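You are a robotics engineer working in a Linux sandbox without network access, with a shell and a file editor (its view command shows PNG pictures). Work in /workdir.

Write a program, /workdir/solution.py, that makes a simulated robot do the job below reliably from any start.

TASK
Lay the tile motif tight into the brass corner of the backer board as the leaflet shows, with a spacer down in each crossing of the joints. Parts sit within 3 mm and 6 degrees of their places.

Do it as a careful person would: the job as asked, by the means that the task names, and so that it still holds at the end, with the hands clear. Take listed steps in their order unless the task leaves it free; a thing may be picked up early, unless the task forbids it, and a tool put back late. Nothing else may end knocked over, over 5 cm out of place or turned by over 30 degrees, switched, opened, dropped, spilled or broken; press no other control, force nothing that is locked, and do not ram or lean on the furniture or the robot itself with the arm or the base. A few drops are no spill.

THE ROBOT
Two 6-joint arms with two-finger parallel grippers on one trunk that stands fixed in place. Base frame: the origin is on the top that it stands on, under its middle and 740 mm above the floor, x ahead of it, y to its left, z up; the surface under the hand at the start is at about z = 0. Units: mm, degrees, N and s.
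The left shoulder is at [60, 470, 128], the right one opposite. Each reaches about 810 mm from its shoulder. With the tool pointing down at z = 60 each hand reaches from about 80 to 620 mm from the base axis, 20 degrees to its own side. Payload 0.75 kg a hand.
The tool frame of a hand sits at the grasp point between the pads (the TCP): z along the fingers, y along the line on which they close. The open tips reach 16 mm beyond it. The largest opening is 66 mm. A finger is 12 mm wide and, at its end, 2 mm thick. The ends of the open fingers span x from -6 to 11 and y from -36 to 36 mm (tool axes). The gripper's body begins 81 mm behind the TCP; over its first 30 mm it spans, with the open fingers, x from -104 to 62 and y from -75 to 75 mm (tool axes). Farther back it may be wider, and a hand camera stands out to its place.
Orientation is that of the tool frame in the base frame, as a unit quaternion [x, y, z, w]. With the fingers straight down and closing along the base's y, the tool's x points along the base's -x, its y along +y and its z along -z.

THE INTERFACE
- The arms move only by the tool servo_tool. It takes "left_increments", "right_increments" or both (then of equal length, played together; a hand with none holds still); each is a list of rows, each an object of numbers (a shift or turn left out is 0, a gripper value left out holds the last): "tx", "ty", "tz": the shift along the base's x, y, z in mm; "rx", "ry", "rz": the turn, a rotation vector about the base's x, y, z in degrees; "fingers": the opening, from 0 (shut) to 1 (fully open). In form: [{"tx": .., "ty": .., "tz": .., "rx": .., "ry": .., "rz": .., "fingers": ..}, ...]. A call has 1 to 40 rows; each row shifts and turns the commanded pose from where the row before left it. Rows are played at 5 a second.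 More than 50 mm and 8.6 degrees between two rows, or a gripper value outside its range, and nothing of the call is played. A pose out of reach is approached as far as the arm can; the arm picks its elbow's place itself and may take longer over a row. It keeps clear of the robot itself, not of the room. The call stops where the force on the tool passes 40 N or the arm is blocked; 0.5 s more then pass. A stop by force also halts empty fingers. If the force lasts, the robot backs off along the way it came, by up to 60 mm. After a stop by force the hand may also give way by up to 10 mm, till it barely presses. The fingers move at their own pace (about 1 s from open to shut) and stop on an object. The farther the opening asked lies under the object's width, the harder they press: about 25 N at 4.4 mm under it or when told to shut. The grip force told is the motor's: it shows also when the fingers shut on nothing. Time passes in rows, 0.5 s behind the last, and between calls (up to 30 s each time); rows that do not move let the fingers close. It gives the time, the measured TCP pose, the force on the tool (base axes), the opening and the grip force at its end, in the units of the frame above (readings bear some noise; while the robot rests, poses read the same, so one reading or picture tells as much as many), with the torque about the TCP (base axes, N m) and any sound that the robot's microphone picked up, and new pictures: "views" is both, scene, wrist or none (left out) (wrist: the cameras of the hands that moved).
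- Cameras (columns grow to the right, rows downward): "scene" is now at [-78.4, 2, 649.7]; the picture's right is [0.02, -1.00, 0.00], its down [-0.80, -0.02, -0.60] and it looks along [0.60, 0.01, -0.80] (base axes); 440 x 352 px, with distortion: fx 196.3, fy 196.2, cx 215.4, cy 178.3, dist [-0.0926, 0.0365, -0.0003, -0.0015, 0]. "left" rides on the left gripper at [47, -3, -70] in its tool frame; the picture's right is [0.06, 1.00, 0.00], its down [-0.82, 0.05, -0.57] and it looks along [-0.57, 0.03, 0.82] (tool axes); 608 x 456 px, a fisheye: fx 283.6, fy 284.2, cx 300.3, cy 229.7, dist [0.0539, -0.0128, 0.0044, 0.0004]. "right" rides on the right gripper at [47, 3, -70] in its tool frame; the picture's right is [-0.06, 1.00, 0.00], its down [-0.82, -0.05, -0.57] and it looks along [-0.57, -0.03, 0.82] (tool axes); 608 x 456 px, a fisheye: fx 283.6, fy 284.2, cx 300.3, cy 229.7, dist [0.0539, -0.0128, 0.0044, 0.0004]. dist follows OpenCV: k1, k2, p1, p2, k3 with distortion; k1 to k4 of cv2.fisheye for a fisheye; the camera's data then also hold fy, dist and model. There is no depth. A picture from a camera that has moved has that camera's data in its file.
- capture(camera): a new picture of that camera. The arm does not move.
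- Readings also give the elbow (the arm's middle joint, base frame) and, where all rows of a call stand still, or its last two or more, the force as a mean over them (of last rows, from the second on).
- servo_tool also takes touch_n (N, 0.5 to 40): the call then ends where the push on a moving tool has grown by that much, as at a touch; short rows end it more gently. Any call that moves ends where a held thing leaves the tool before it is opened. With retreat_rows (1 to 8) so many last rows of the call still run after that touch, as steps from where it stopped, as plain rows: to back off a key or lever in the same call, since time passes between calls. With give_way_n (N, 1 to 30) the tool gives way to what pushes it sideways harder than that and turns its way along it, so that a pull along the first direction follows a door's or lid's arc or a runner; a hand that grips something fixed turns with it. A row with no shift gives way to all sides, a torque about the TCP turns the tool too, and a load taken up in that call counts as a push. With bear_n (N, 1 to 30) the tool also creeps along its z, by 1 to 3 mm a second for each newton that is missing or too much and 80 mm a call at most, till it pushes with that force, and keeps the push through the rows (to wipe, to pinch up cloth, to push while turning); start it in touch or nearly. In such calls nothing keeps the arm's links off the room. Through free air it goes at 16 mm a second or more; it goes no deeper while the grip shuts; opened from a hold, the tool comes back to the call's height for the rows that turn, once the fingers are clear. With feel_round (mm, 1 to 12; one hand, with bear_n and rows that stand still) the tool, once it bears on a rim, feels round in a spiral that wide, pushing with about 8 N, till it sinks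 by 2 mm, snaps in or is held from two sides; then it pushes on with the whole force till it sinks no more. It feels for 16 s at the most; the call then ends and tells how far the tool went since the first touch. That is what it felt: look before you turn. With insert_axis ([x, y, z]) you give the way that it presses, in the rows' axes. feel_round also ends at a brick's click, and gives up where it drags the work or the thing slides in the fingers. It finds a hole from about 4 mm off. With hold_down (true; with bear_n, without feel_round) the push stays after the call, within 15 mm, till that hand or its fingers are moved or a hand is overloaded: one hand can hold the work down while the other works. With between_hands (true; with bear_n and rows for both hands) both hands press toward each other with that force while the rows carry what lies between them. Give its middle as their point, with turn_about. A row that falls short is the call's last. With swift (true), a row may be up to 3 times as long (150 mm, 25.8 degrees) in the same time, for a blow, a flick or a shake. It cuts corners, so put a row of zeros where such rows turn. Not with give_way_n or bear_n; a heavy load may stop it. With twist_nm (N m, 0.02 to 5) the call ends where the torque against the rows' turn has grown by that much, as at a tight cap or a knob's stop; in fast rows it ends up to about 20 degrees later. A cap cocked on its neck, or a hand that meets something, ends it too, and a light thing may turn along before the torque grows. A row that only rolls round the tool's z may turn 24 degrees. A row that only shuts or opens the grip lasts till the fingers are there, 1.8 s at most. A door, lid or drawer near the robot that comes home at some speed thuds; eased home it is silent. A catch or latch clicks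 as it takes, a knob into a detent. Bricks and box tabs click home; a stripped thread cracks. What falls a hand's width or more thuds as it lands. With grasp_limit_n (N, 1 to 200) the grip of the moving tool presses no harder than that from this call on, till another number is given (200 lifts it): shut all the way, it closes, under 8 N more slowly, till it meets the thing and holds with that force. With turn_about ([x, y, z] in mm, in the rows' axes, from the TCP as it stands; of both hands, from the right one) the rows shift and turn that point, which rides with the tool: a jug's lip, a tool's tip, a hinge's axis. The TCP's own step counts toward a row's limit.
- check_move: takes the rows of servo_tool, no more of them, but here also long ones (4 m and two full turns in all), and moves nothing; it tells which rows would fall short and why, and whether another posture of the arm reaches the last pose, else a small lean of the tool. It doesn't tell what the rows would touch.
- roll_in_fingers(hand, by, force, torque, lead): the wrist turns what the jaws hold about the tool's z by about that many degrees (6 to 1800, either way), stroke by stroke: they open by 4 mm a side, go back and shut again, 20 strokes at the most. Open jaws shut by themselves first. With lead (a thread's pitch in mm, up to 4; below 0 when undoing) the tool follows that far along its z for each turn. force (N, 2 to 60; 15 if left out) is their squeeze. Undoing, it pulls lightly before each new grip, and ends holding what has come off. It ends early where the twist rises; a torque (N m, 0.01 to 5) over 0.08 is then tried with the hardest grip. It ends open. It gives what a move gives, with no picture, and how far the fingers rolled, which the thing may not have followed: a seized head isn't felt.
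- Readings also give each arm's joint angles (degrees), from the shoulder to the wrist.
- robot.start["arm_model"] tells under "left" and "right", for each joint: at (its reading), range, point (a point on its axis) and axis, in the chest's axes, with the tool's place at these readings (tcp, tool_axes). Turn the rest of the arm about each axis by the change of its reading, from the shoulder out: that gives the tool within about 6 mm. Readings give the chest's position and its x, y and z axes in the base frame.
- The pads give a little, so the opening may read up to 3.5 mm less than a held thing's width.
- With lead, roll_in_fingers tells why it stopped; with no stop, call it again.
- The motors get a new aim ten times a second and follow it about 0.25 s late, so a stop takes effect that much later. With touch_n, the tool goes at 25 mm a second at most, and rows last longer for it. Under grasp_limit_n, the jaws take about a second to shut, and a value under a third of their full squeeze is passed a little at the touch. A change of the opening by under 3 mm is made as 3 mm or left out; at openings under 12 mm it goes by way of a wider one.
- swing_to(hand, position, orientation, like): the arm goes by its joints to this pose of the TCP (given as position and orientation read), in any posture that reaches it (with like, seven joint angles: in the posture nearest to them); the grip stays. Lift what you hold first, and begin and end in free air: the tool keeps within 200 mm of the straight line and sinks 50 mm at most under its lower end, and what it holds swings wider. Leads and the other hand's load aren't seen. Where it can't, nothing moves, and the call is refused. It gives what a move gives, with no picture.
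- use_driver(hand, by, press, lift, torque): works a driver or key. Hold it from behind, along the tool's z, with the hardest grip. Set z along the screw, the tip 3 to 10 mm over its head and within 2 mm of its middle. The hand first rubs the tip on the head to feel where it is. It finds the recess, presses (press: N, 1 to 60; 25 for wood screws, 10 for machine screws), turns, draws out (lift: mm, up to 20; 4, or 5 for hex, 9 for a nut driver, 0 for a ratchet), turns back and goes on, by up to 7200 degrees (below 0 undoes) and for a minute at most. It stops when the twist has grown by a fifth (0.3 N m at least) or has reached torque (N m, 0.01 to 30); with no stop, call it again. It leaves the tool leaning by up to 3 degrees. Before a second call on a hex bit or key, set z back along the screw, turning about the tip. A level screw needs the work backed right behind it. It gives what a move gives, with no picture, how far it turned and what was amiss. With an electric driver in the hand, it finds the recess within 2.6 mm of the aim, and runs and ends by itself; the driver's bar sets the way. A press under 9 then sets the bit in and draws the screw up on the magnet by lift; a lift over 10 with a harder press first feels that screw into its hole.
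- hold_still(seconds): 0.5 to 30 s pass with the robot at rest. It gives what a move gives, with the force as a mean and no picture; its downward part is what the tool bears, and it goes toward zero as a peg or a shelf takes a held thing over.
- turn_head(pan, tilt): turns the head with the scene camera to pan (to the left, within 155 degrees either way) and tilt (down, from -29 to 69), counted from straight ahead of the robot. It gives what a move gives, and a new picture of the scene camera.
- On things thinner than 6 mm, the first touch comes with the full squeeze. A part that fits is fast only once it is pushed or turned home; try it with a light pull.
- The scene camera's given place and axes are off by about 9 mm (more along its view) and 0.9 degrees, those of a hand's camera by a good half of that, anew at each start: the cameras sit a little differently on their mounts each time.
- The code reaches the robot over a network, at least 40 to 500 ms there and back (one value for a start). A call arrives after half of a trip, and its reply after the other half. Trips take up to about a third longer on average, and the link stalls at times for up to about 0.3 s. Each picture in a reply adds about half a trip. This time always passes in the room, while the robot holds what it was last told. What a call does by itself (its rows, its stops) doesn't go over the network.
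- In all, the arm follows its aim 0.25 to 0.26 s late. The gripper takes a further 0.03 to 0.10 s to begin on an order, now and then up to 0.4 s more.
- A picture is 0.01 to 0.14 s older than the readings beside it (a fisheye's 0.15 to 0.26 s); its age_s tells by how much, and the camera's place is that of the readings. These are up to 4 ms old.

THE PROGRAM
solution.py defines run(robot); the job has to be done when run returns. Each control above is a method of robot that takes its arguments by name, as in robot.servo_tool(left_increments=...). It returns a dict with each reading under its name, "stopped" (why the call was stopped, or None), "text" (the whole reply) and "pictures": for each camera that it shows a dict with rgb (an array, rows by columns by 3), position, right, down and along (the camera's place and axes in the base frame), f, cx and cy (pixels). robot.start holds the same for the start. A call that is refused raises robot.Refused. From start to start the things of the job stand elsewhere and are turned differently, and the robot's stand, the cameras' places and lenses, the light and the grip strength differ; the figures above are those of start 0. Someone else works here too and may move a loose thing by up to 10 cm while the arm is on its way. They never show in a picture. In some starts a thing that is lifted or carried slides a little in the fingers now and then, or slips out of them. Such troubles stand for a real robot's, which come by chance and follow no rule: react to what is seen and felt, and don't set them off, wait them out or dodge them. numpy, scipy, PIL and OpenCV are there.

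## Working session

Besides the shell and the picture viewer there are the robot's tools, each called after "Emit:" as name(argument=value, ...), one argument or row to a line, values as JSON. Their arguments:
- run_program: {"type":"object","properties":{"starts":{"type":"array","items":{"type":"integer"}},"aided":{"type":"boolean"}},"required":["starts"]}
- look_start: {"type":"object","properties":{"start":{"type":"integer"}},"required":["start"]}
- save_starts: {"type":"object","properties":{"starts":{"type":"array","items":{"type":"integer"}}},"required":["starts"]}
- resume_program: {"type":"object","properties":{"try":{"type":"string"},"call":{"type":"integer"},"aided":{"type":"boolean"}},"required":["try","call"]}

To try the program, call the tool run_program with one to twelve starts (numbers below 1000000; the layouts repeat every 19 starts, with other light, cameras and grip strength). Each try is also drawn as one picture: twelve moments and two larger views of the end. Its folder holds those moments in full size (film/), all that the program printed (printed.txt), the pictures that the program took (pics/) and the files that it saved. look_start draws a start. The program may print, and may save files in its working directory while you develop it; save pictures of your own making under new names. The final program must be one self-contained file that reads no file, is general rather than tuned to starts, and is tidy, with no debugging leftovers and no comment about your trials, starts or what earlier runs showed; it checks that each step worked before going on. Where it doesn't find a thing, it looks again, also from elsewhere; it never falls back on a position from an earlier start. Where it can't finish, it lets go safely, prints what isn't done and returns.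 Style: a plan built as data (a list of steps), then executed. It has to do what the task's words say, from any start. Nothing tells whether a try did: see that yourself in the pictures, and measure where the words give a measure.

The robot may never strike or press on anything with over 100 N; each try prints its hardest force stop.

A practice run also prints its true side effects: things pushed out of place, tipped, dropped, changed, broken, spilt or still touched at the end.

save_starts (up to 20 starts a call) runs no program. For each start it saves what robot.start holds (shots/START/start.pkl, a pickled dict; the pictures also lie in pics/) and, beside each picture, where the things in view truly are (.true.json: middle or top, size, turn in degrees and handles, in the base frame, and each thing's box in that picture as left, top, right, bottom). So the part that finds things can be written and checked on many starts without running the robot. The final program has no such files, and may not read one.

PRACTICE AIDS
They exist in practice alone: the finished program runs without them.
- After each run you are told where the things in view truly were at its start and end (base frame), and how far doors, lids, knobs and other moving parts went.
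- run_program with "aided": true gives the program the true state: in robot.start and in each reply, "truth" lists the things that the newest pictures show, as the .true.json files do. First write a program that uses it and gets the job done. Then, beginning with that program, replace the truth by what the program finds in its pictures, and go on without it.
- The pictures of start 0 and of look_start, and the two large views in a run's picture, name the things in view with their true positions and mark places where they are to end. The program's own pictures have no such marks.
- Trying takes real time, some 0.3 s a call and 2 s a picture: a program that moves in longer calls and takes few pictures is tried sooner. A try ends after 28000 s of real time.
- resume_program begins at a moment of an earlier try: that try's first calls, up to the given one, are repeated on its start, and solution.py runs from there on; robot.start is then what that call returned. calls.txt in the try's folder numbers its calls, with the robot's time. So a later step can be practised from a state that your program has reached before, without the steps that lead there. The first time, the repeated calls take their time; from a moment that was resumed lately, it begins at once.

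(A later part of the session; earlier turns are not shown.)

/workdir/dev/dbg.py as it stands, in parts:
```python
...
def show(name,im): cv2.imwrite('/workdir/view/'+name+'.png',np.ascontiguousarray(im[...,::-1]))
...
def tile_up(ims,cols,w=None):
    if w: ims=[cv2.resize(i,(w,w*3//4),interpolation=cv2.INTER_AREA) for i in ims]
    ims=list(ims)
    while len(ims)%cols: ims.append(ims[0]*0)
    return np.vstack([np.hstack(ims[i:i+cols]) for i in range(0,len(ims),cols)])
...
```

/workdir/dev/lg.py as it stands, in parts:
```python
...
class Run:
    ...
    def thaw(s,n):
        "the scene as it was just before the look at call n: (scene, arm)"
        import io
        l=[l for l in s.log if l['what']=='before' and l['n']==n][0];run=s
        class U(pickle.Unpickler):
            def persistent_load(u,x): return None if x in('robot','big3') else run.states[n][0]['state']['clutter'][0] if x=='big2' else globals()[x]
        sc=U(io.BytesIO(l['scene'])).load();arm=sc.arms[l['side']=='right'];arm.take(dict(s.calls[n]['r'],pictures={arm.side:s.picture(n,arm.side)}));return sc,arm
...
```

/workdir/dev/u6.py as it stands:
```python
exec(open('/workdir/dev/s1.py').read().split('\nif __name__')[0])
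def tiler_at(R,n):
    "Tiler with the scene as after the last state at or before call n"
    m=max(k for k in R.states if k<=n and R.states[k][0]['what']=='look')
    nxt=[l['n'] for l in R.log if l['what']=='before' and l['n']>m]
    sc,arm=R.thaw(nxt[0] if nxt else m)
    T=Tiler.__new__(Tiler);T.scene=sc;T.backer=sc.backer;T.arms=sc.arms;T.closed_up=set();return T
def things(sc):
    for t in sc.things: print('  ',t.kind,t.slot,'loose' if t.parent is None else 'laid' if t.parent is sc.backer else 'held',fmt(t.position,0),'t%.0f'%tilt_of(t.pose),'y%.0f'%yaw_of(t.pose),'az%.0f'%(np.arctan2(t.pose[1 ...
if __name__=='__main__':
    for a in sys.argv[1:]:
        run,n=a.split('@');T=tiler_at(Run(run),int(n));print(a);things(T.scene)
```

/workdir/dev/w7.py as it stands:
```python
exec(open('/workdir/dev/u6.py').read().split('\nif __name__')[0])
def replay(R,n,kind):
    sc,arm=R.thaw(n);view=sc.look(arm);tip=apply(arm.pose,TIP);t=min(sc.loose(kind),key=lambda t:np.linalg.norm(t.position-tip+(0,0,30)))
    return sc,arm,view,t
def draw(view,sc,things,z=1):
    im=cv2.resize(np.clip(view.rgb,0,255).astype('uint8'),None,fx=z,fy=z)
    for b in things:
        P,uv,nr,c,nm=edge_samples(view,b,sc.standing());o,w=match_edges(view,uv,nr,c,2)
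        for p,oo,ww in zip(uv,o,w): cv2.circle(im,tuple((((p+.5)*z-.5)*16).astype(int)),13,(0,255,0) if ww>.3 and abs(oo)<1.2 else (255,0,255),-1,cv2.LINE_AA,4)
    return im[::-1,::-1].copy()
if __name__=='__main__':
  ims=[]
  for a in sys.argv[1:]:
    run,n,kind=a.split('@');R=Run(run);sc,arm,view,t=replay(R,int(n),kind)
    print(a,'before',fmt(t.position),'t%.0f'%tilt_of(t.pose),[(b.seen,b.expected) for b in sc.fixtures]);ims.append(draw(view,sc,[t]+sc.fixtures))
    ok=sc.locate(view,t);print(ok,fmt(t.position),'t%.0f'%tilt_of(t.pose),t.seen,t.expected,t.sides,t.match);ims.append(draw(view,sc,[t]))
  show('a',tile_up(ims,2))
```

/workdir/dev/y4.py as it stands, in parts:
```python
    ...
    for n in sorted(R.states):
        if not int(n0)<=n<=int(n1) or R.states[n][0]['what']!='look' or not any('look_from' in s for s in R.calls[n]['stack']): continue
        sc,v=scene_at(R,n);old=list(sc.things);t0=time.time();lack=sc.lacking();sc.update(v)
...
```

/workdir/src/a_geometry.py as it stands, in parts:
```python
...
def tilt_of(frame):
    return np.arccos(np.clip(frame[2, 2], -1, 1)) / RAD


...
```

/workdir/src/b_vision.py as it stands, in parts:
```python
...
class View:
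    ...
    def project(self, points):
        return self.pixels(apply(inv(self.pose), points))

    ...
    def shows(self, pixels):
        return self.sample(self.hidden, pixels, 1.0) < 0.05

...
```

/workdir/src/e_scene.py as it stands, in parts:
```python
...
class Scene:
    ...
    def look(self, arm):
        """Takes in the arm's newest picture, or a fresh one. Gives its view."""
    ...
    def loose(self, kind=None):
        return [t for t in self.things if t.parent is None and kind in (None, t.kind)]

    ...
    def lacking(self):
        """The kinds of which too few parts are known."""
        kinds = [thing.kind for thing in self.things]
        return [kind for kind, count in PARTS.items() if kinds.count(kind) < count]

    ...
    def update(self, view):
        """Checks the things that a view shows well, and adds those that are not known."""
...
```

View /workdir/view/keep.png

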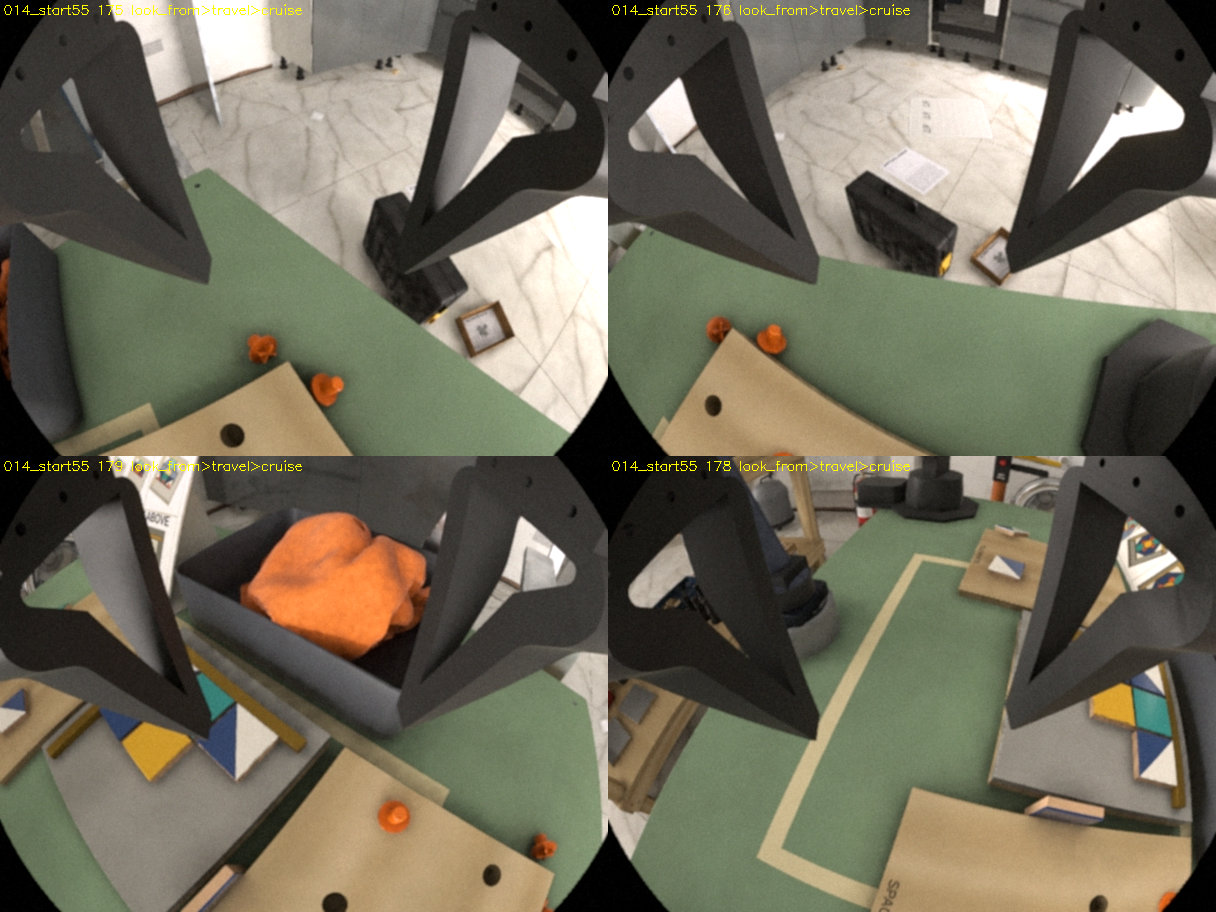

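```bash
cd /workdir; python3 dev/y4.py 009:7 68 400 '(346,-143,25)' b 2>&1 | grep -v 'shows False.* \[\] lost \[\]' | head -20;  python3 dev/y4.py 014:53 46 215 '(284,-215,39)' a | grep -v 'shows False.* \[\] lost \[\]' | head -30; python3 - <<'E'
exec(open('/workdir/dev/lg.py').read().split('if __name__')[0])
for run,n0,n1,c in(('014:53',45,200,(284,-215,39)),('009:7',67,140,(346,-143,20))):
    R=Run(run);seen=[]
    for n in range(n0,n1):
        for t in R.calls[n]['r'].get('truth') or []:
            if np.linalg.norm(np.array(t['centre'])-c)<45 and 'tile' in t['name']:
                k=(t['name'],tuple(np.round(t['centre'])),t['tilt'],t.get('turn'))
                if k not in seen: seen.append(k);print(run,n,k)
E
```

```text
69 shows True s1.11 4.9s ['corner'] [('corner', '(339 -143 21)', 't137', 'az91', 42, 46)] lost []
71 shows True s0.99 7.8s ['corner'] [('corner', '(339 -143 19)', 't133', 'az88', 56, 56)] lost []
72 shows True s1.01 7.1s ['corner'] [('corner', '(339 -144 20)', 't130', 'az93', 31, 31)] lost []
74 shows True s0.96 3.2s ['corner'] [('corner', '(339 -143 21)', 't137', 'az91', 38, 38)] lost []
83 shows True s0.53 0.1s ['corner'] [] lost []
84 shows True s0.85 3.1s ['corner'] [('corner', '(339 -141 21)', 't136', 'az91', 28, 28)] lost []
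89 shows True s1.03 5.8s ['corner'] [('corner', '(340 -143 17)', 't136', 'az92', 48, 54)] lost []
90 shows True s1.20 5.2s ['corner'] [('corner', '(339 -144 19)', 't136', 'az91', 61, 61)] lost []
91 shows True s0.91 7.7s ['corner'] [('corner', '(339 -145 21)', 't135', 'az90', 44, 44)] lost []
92 shows True s1.20 6.2s ['corner'] [('corner', '(339 -144 21)', 't136', 'az91', 45, 45)] lost []
209 shows True s1.11 4.9s ['corner'] [('corner', '(341 -144 20)', 't137', 'az91', 42, 46)] lost []
211 shows True s1.00 7.6s ['corner'] [('corner', '(340 -144 19)', 't133', 'az89', 53, 56)] lost []
212 shows True s1.01 7.1s ['corner'] [('corner', '(340 -144 20)', 't130', 'az92', 30, 30)] lost []
214 shows True s0.97 3.6s ['corner'] [('corner', '(339 -143 21)', 't138', 'az91', 38, 38)] lost []
223 shows True s0.53 0.1s ['corner'] [] lost []
224 shows True s0.86 2.5s ['corner'] [('corner', '(340 -142 21)', 't136', 'az91', 28, 28)] lost []
226 shows False s0.84 3.1s ['corner'] [('corner', '(393 -547 6)', 't172', 'az-108', 34, 51)] lost []
229 shows True s1.03 5.8s ['corner'] [('corner', '(340 -143 18)', 't136', 'az91', 48, 54)] lost []
230 shows True s1.20 6.7s ['corner'] [('corner', '(339 -144 20)', 't136', 'az91', 61, 61)] lost []
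231 shows True s0.91 7.4s ['corner'] [('corner', '(340 -145 21)', 't135', 'az89', 44, 44)] lost []
47 shows True s1.00 0.2s ['teal'] [] lost []
49 shows True s1.27 6.0s [] [] lost []
52 shows True s0.87 0.0s [] [] lost []
159 shows True s0.99 1.1s ['blue'] [] lost []
161 shows True s1.27 2.8s ['blue'] [] lost []
164 shows True s0.86 0.2s ['blue'] [] lost []
173 shows True s0.47 0.1s ['blue'] [] lost []
174 shows True s0.73 0.0s ['blue'] [] lost []
179 shows True s1.28 0.1s ['blue'] [] lost []
181 shows True s1.14 1.3s ['blue'] [] lost []
183 shows True s0.99 1.0s ['blue'] [] lost []
185 shows True s1.27 2.6s ['blue'] [] lost []
188 shows True s0.86 0.2s ['blue'] [] lost []
197 shows True s0.47 0.1s ['blue'] [] lost []
198 shows True s0.73 0.0s ['blue'] [] lost []
203 shows True s1.29 0.8s ['blue'] [] lost []
205 shows True s1.12 1.7s ['blue'] [] lost []
207 shows True s0.99 0.2s ['blue'] [] lost []
209 shows True s1.27 2.6s ['blue'] [] lost []
212 shows True s0.86 0.2s ['blue'] [] lost []
014:53 45 ('plain tile', (np.float64(280.0), np.float64(-195.0), np.float64(29.0)), 0, None)
014:53 45 ('plain tile', (np.float64(282.0), np.float64(-239.0), np.float64(39.0)), 0, None)
014:53 89 ('plain tile', (np.float64(281.0), np.float64(-225.0), np.float64(55.0)), 29, None)
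014:53 90 ('plain tile', (np.float64(286.0), np.float64(-205.0), np.float64(39.0)), 0, None)
009:7 67 ('corner tile', (np.float64(346.0), np.float64(-143.0), np.float64(20.0)), 138, None)
```

```bash
cd /workdir; python3 dev/lg.py tr 014:53 43 92 | cut -c1-150; python3 dev/u6.py 014:53@44 014:53@56 014:53@160
```

```text
43 r close_on r2 o49.0 g27 F(1 0 7) 
44 r close_on r6 o49.0 g27 F(1 -0 -5) tip(330.8 46.6 54.5) B94/127 te/r(329.9 46.7 61.5) y1.0 t0.8 115/115
45 r cruise r13 o0.0 g21 F(-2 -3 -1) tip(145.0 47.1 57.8) B94/127 te/r(144.1 48.2 64.7) y43.4 t3.5 115/115
   !! the right arm stopped short: stopped in row 7 (right hand): the held thing left the tool; the commanded pose is now the measured one
46 r free_hand r6 o0.0 g21 F(0 0 -4) 
47 r cruise r9 o66.1 g0 F(-2 -7 -4) tip(32.1 -23.5 163.8) B273/274 co/b(-53.4 53.0 36.0) y0.1 t0.0 34/36
48 r cruise r11 o66.1 g0 F(4 4 2) tip(264.4 -24.2 162.1) B47/71 co/l(250.8 43.8 33.9) y2.3 t0.1 46/71
49 r cruise r8 o66.1 g0 F(-5 -3 -2) tip(271.6 98.3 163.6) B72/72 co/l(250.7 44.6 33.7) y1.6 t0.0 63/91
50 r cruise r8 o66.1 g0 F(-7 -3 -3) tip(267.6 206.4 162.4) B5/5 sp/l(296.0 225.3 33.0) y22.6 t43.7 23/23 m0.91
51 r cruise r11 o66.1 g0 F(4 1 2) 
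52 l cruise r17 o66.1 g0 F(-4 10 -4) tip(-28.5 -23.5 160.9) B233/234 co/b(-53.3 53.2 36.0) y0.2 t0.0 63/67
53 l cruise r12 o66.1 g0 F(4 -5 2) tip(-317.4 -39.5 159.8) B107/107 ye/l(-357.3 -20.5 21.9) y2.2 t0.0 23/55
54 l cruise r8 o66.1 g0 F(-5 3 -2) tip(-328.6 79.9 162.6) B74/75 co/l(-365.1 61.9 22.1) y-6.2 t0.0 76/78
55 l cruise r8 o66.1 g0 F(-6 3 -3) tip(-333.3 188.1 163.4) B0/0 te/l(-392.8 155.8 22.1) y44.5 t0.0 58/58
56 l cruise r8 o66.1 g0 F(-2 1 2) tip(-395.0 155.6 56.5) B0/0 te/l(-393.4 156.5 21.1) y44.6 t0.2 96/99
57 l take_tile r5 o66.1 g0 F(1 -1 3) tip(-394.0 156.8 26.6) B0/0 te/l(-393.4 156.6 21.2) y44.2 t0.1 101/117
58 l close_on r5 o66.1 g0 F(-1 1 2) 
59 l close_on r2 o49.0 g27 F(-1 0 4) 
60 l close_on r6 o49.0 g27 F(1 -0 -5) tip(-393.2 156.0 40.0) B0/0 te/l(-393.9 156.5 46.7) y44.2 t1.4 95/99
61 l cruise r16 o49.0 g26 F(-5 9 -1) tip(0.2 43.7 56.1) B86/87 te/l(1.2 43.9 62.8) y-0.1 t1.0 96/98
62 l lower r5 o49.0 g27 F(1 -3 1) tip(1.6 43.4 44.2) B77/79 te/l(2.5 43.6 50.9) y-0.2 t0.1 94/98
63 l lower r6 o49.0 g27 F(1 -4 7) tip(0.7 42.9 28.7) B55/91 te/l(1.6 43.0 35.6) y0.1 t0.9 95/98
64 l let_go r2 o54.0 g0 F(3 -4 6) 
65 l let_go r8 o54.0 g0 F(0 0 -4) tip(0.3 45.2 48.9) B87/88 te/l(1.0 43.0 36.0) y0.1 t0.2 106/111
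66 l cruise r6 o66.1 g0 F(-3 10 -2) tip(-0.9 43.7 47.2) B107/128 te/b(1.0 43.1 36.0) y0.2 t0.0 112/114
67 l poise_fin r4 o66.1 g0 F(-3 8 -0) 
68 l poise_fin r5 o66.1 g0 F(0 -4 2) tip(2.5 45.6 40.4) B105/125 te/b(1.0 43.2 36.0) y0.3 t0.0 116/122
69 l push_tile r3 o66.1 g0 F(1 -2 2) 
70 l push_tile r3 o66.1 g0 F(1 -4 1) 
71 l stroke r2 o34.0 g0 F(0 -1 2) tip(2.4 44.4 38.0) B60/71 te/b(1.4 52.9 36.0) y-0.0 t0.0 86/90
72 l push_tile r2 o66.1 g0 F(-0 2 1) 
73 l push_tile r5 o66.1 g0 F(-0 -0 -3) 
74 l cruise r18 o66.1 g0 F(4 -1 2) 
75 r cruise r16 o66.1 g0 F(-2 -2 0) tip(2.6 49.6 50.4) B122/123 te/b(1.7 53.0 36.0) y0.1 t0.0 109/120
76 r poise_fin r3 o66.1 g0 F(-3 -4 0) 
77 r poise_fin r6 o66.1 g0 F(0 -0 2) tip(-0.9 54.9 38.2) B103/106 te/b(1.7 53.0 36.0) y0.1 t0.0 121/136
78 r stroke r2 o56.0 g0 F(0 1 2) tip(-1.0 54.3 37.7) B98/100 te/b(1.0 53.0 36.0) y0.0 t0.0 109/125
79 r push_tile r2 o59.9 g0 F(1 1 2) 
80 r stroke r2 o55.1 g0 F(-2 -4 0) tip(0.5 53.8 35.3) B88/100 te/b(1.0 53.0 36.0) y0.1 t0.0 113/130
81 r push_tile r2 o59.0 g0 F(-1 -2 1) 
82 r stroke r2 o52.9 g0 F(1 0 2) tip(-0.0 54.8 35.1) B89/99 te/b(0.6 53.0 36.0) y0.1 t0.0 112/127
83 r push_tile r2 o65.7 g0 F(-1 -2 2) 
84 r push_tile r5 o66.1 g0 F(0 -0 -5) tip(1.0 54.9 58.2) B89/99 te/b(0.6 53.0 36.0) y0.1 t0.0 112/127
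85 r cruise r12 o66.1 g0 F(4 5 -1) tip(249.3 44.4 71.7) B99/159 co/l(250.8 44.9 33.5) y1.5 t0.0 93/128
86 r take_tile r5 o66.1 g0 F(0 0 3) tip(251.8 45.4 39.6) B109/155 co/l(250.9 44.9 33.1) y1.3 t0.0 113/141
87 r close_on r5 o66.1 g0 F(1 1 3) 
88 r close_on r2 o49.0 g27 F(0 1 6) 
89 r close_on r6 o49.0 g27 F(-0 0 -6) tip(252.7 42.4 54.2) B93/139 co/r(252.3 42.2 62.6) y0.9 t0.2 144/161
90 r cruise r18 o49.0 g27 F(-1 -3 0) tip(58.4 42.4 54.6) B52/52 co/r(58.7 42.6 63.0) y-0.3 t0.8 134/162
91 r lower r5 o49.0 g26 F(-1 -1 1) tip(56.4 44.2 41.0) B56/60 co/r(56.8 44.5 49.2) y0.0 t0.4 117/163
92 r lower r5 o49.0 g27 F(-0 1 1) tip(54.6 45.0 28.4) B47/51 co/r(55.2 45.3 36.5) y0.1 t0.4 147/160
014:53@44
   corner None loose (273 -277 34) t0 y-0 az-37 m0.98 89/91
   blue None loose (273 -197 34) t0 y-0 az69 m1.00 62/62
   spacer None loose (375 -230 33) t44 y-119 az-75 m0.92 28/28
   spacer None loose (452 -230 31) t0 y-55 az33 m0.92 24/24
   spacer None loose (452 -327 33) t43 y-65 az160 m0.91 23/23
   spacer None loose (378 -436 12) t115 y-39 az-97 m0.89 29/29
   corner None loose (211 149 22) t0 y-117 az-80 m0.86 56/65
   yellow None loose (230 326 16) t7 y90 az126 m0.91 49/54
   blue None loose (313 219 22) t0 y38 az-53 m1.00 57/57
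   corner None loose (310 330 22) t0 y82 az27 m0.97 74/76
   teal None loose (406 364 21) t2 y43 az84 m0.00 0/59
   corner (0, 0) laid (294 26 36) t0 y-92 az34 m0.85 16/31
014:53@56
   corner (0, 0) laid (294 24 36) t0 y-91 az38 m0.85 0/0
   blue None loose (277 -199 34) t0 y-1 az82 m0.94 47/50
   corner None loose (276 -279 34) t0 y-0 az-150 m0.69 63/91
   teal None loose (279 -242 36) t9 y57 az-85 m0.30 20/66
   spacer None loose (378 -229 24) t0 y-92 az96 m0.92 28/28
   spacer None loose (458 -230 24) t1 y-90 az35 m0.92 24/24
   spacer None loose (455 -329 33) t44 y-69 az153 m0.91 23/23
   spacer None loose (381 -438 13) t115 y-8 az-95 m0.89 29/29
   yellow None loose (228 330 22) t0 y91 az113 m0.42 23/55
   corner None loose (210 151 22) t0 y-117 az-22 m0.92 60/65
   blue None loose (314 225 22) t0 y38 az-59 m0.47 27/57
   corner None loose (311 336 22) t0 y82 az11 m0.97 76/78
   teal None loose (406 362 21) t0 y43 az50 m0.97 96/99
014:53@160
   corner (0, 0) laid (295 26 36) t0 y-92 az37 m0.85 27/32
   spacer None loose (378 -229 24) t0 y-92 az96 m0.92 28/28
   spacer None loose (455 -329 33) t44 y-69 az153 m0.91 23/23
   spacer None loose (381 -438 13) t115 y-8 az-95 m0.89 29/29
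   corner None loose (210 151 22) t0 y-117 az-22 m0.92 60/65
   corner None loose (311 336 22) t0 y82 az11 m0.97 76/78
   teal (0, 1) laid (293 -28 36) t0 y-92 az35 m0.95 25/25
   corner (0, 2) laid (292 -82 36) t0 y179 az34 m0.97 24/33
   blue (1, 0) laid (241 28 36) t0 y-1 az33 m0.97 15/25
   yellow (1, 1) laid (239 -26 36) t0 y-2 az34 m0.97 37/37
   teal None loose (283 -209 42) t1 y74 az170 m0.00 0/81
   spacer None loose (459 -229 24) t1 y-94 az-18 m0.92 24/24
```

```bash
cd /workdir; python3 dev/lg.py raw 014:53@49,87,89,161
```

```text
Traceback (most recent call last):
  File "/workdir/dev/lg.py", line 64, in <module>
    ims+=[R.image(int(n),*((2,100) if 'crop' in cmd else (1,None)),raw='raw' in cmd) for n in ns.split(',')]
          ~~~~~~~^^^^^^^^^^^^^^^^^^^^^^^^^^^^^^^^^^^^^^^^^^^^^^^^^^^^^^^^^^^^^^^^^^^
  File "/workdir/dev/lg.py", line 21, in image
    v,B,T,a=s.scene(n,which);im=cv2.resize(np.clip(v.rgb,0,255).astype('uint8'),None,fx=z,fy=z,interpolation=cv2.INTER_CUBIC)
            ~~~~~~~^^^^^^^^^
  File "/workdir/dev/lg.py", line 13, in scene
    st=s.states[n][which]['state'];side=[l['side'] for l in s.states[n] if l['side']][0];a=st['arms'][side]
       ~~~~~~~~^^^
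KeyError: 87
```

```bash
cd /workdir; cat > dev/y5.py <<'E'
# replay looks in sequence (things carried over), with the scene upset
exec(open('/workdir/dev/y4.py').read().split('\nif __name__')[0])
run,n0,n1=sys.argv[1:4];R=Run(run);keep=None;ims=[];c=np.array(eval(sys.argv[4]),float)
for n in sorted(R.states):
    if not int(n0)<=n<=int(n1) or R.states[n][0]['what']!='look' or not any('look_from' in s for s in R.calls[n]['stack']): continue
    sc,arm=R.thaw(n);sc.upset=True
    if keep is not None: sc.things=[t for t in sc.things if t.parent is not None]+keep
    v=sc.look(arm);sc.update(v);keep=sc.loose()
    near=[t for t in keep if np.linalg.norm(t.position-c)<80]
    print(n,sc.lacking(),[(t.kind,fmt(t.position,0),'t%.0f'%tilt_of(t.pose),t.seen,t.expected) for t in near])
    uv=v.project(c[None])
    if v.shows(uv)[0]:
        im=draw(v,sc,near,2)[::-1,::-1];h=200;im=cv2.copyMakeBorder(np.ascontiguousarray(im),h,h,h,h,0);x,y=(uv[0]*2).astype(int);im=im[y:y+2*h,x:x+2*h][::-1,::-1].copy();cv2.putText(im,str(n),(3,14),0,.5,(255,255,0),1);ims.append(im)
show('a',tile_up(ims[:6],3))
E
python3 dev/y5.py 014:53 47 55 '(282,-239,39)'
```

```text
47 ['teal'] [('corner', '(273 -277 34)', 't0', 89, 91), ('blue', '(273 -197 34)', 't0', 62, 62)]
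48 [] [('blue', '(273 -197 34)', 't0', 62, 62), ('corner', '(277 -279 34)', 't0', 46, 71), ('teal', '(286 -242 34)', 't0', 42, 46)]
49 [] [('blue', '(277 -199 34)', 't0', 47, 50), ('corner', '(276 -279 34)', 't0', 63, 91), ('teal', '(279 -242 36)', 't9', 20, 66)]
50 [] [('blue', '(277 -199 34)', 't0', 47, 50), ('corner', '(276 -279 34)', 't0', 63, 91), ('teal', '(279 -242 36)', 't9', 20, 66)]
52 [] [('blue', '(277 -199 34)', 't0', 47, 50), ('corner', '(276 -279 34)', 't0', 63, 91), ('teal', '(279 -242 36)', 't9', 20, 66)]
53 [] [('blue', '(277 -199 34)', 't0', 47, 50), ('corner', '(276 -279 34)', 't0', 63, 91), ('teal', '(279 -242 36)', 't9', 20, 66)]
54 [] [('blue', '(277 -199 34)', 't0', 47, 50), ('corner', '(276 -279 34)', 't0', 63, 91), ('teal', '(279 -242 36)', 't9', 20, 66)]
55 [] [('blue', '(277 -199 34)', 't0', 47, 50), ('corner', '(276 -279 34)', 't0', 63, 91), ('teal', '(279 -242 36)', 't9', 20, 66)]
```

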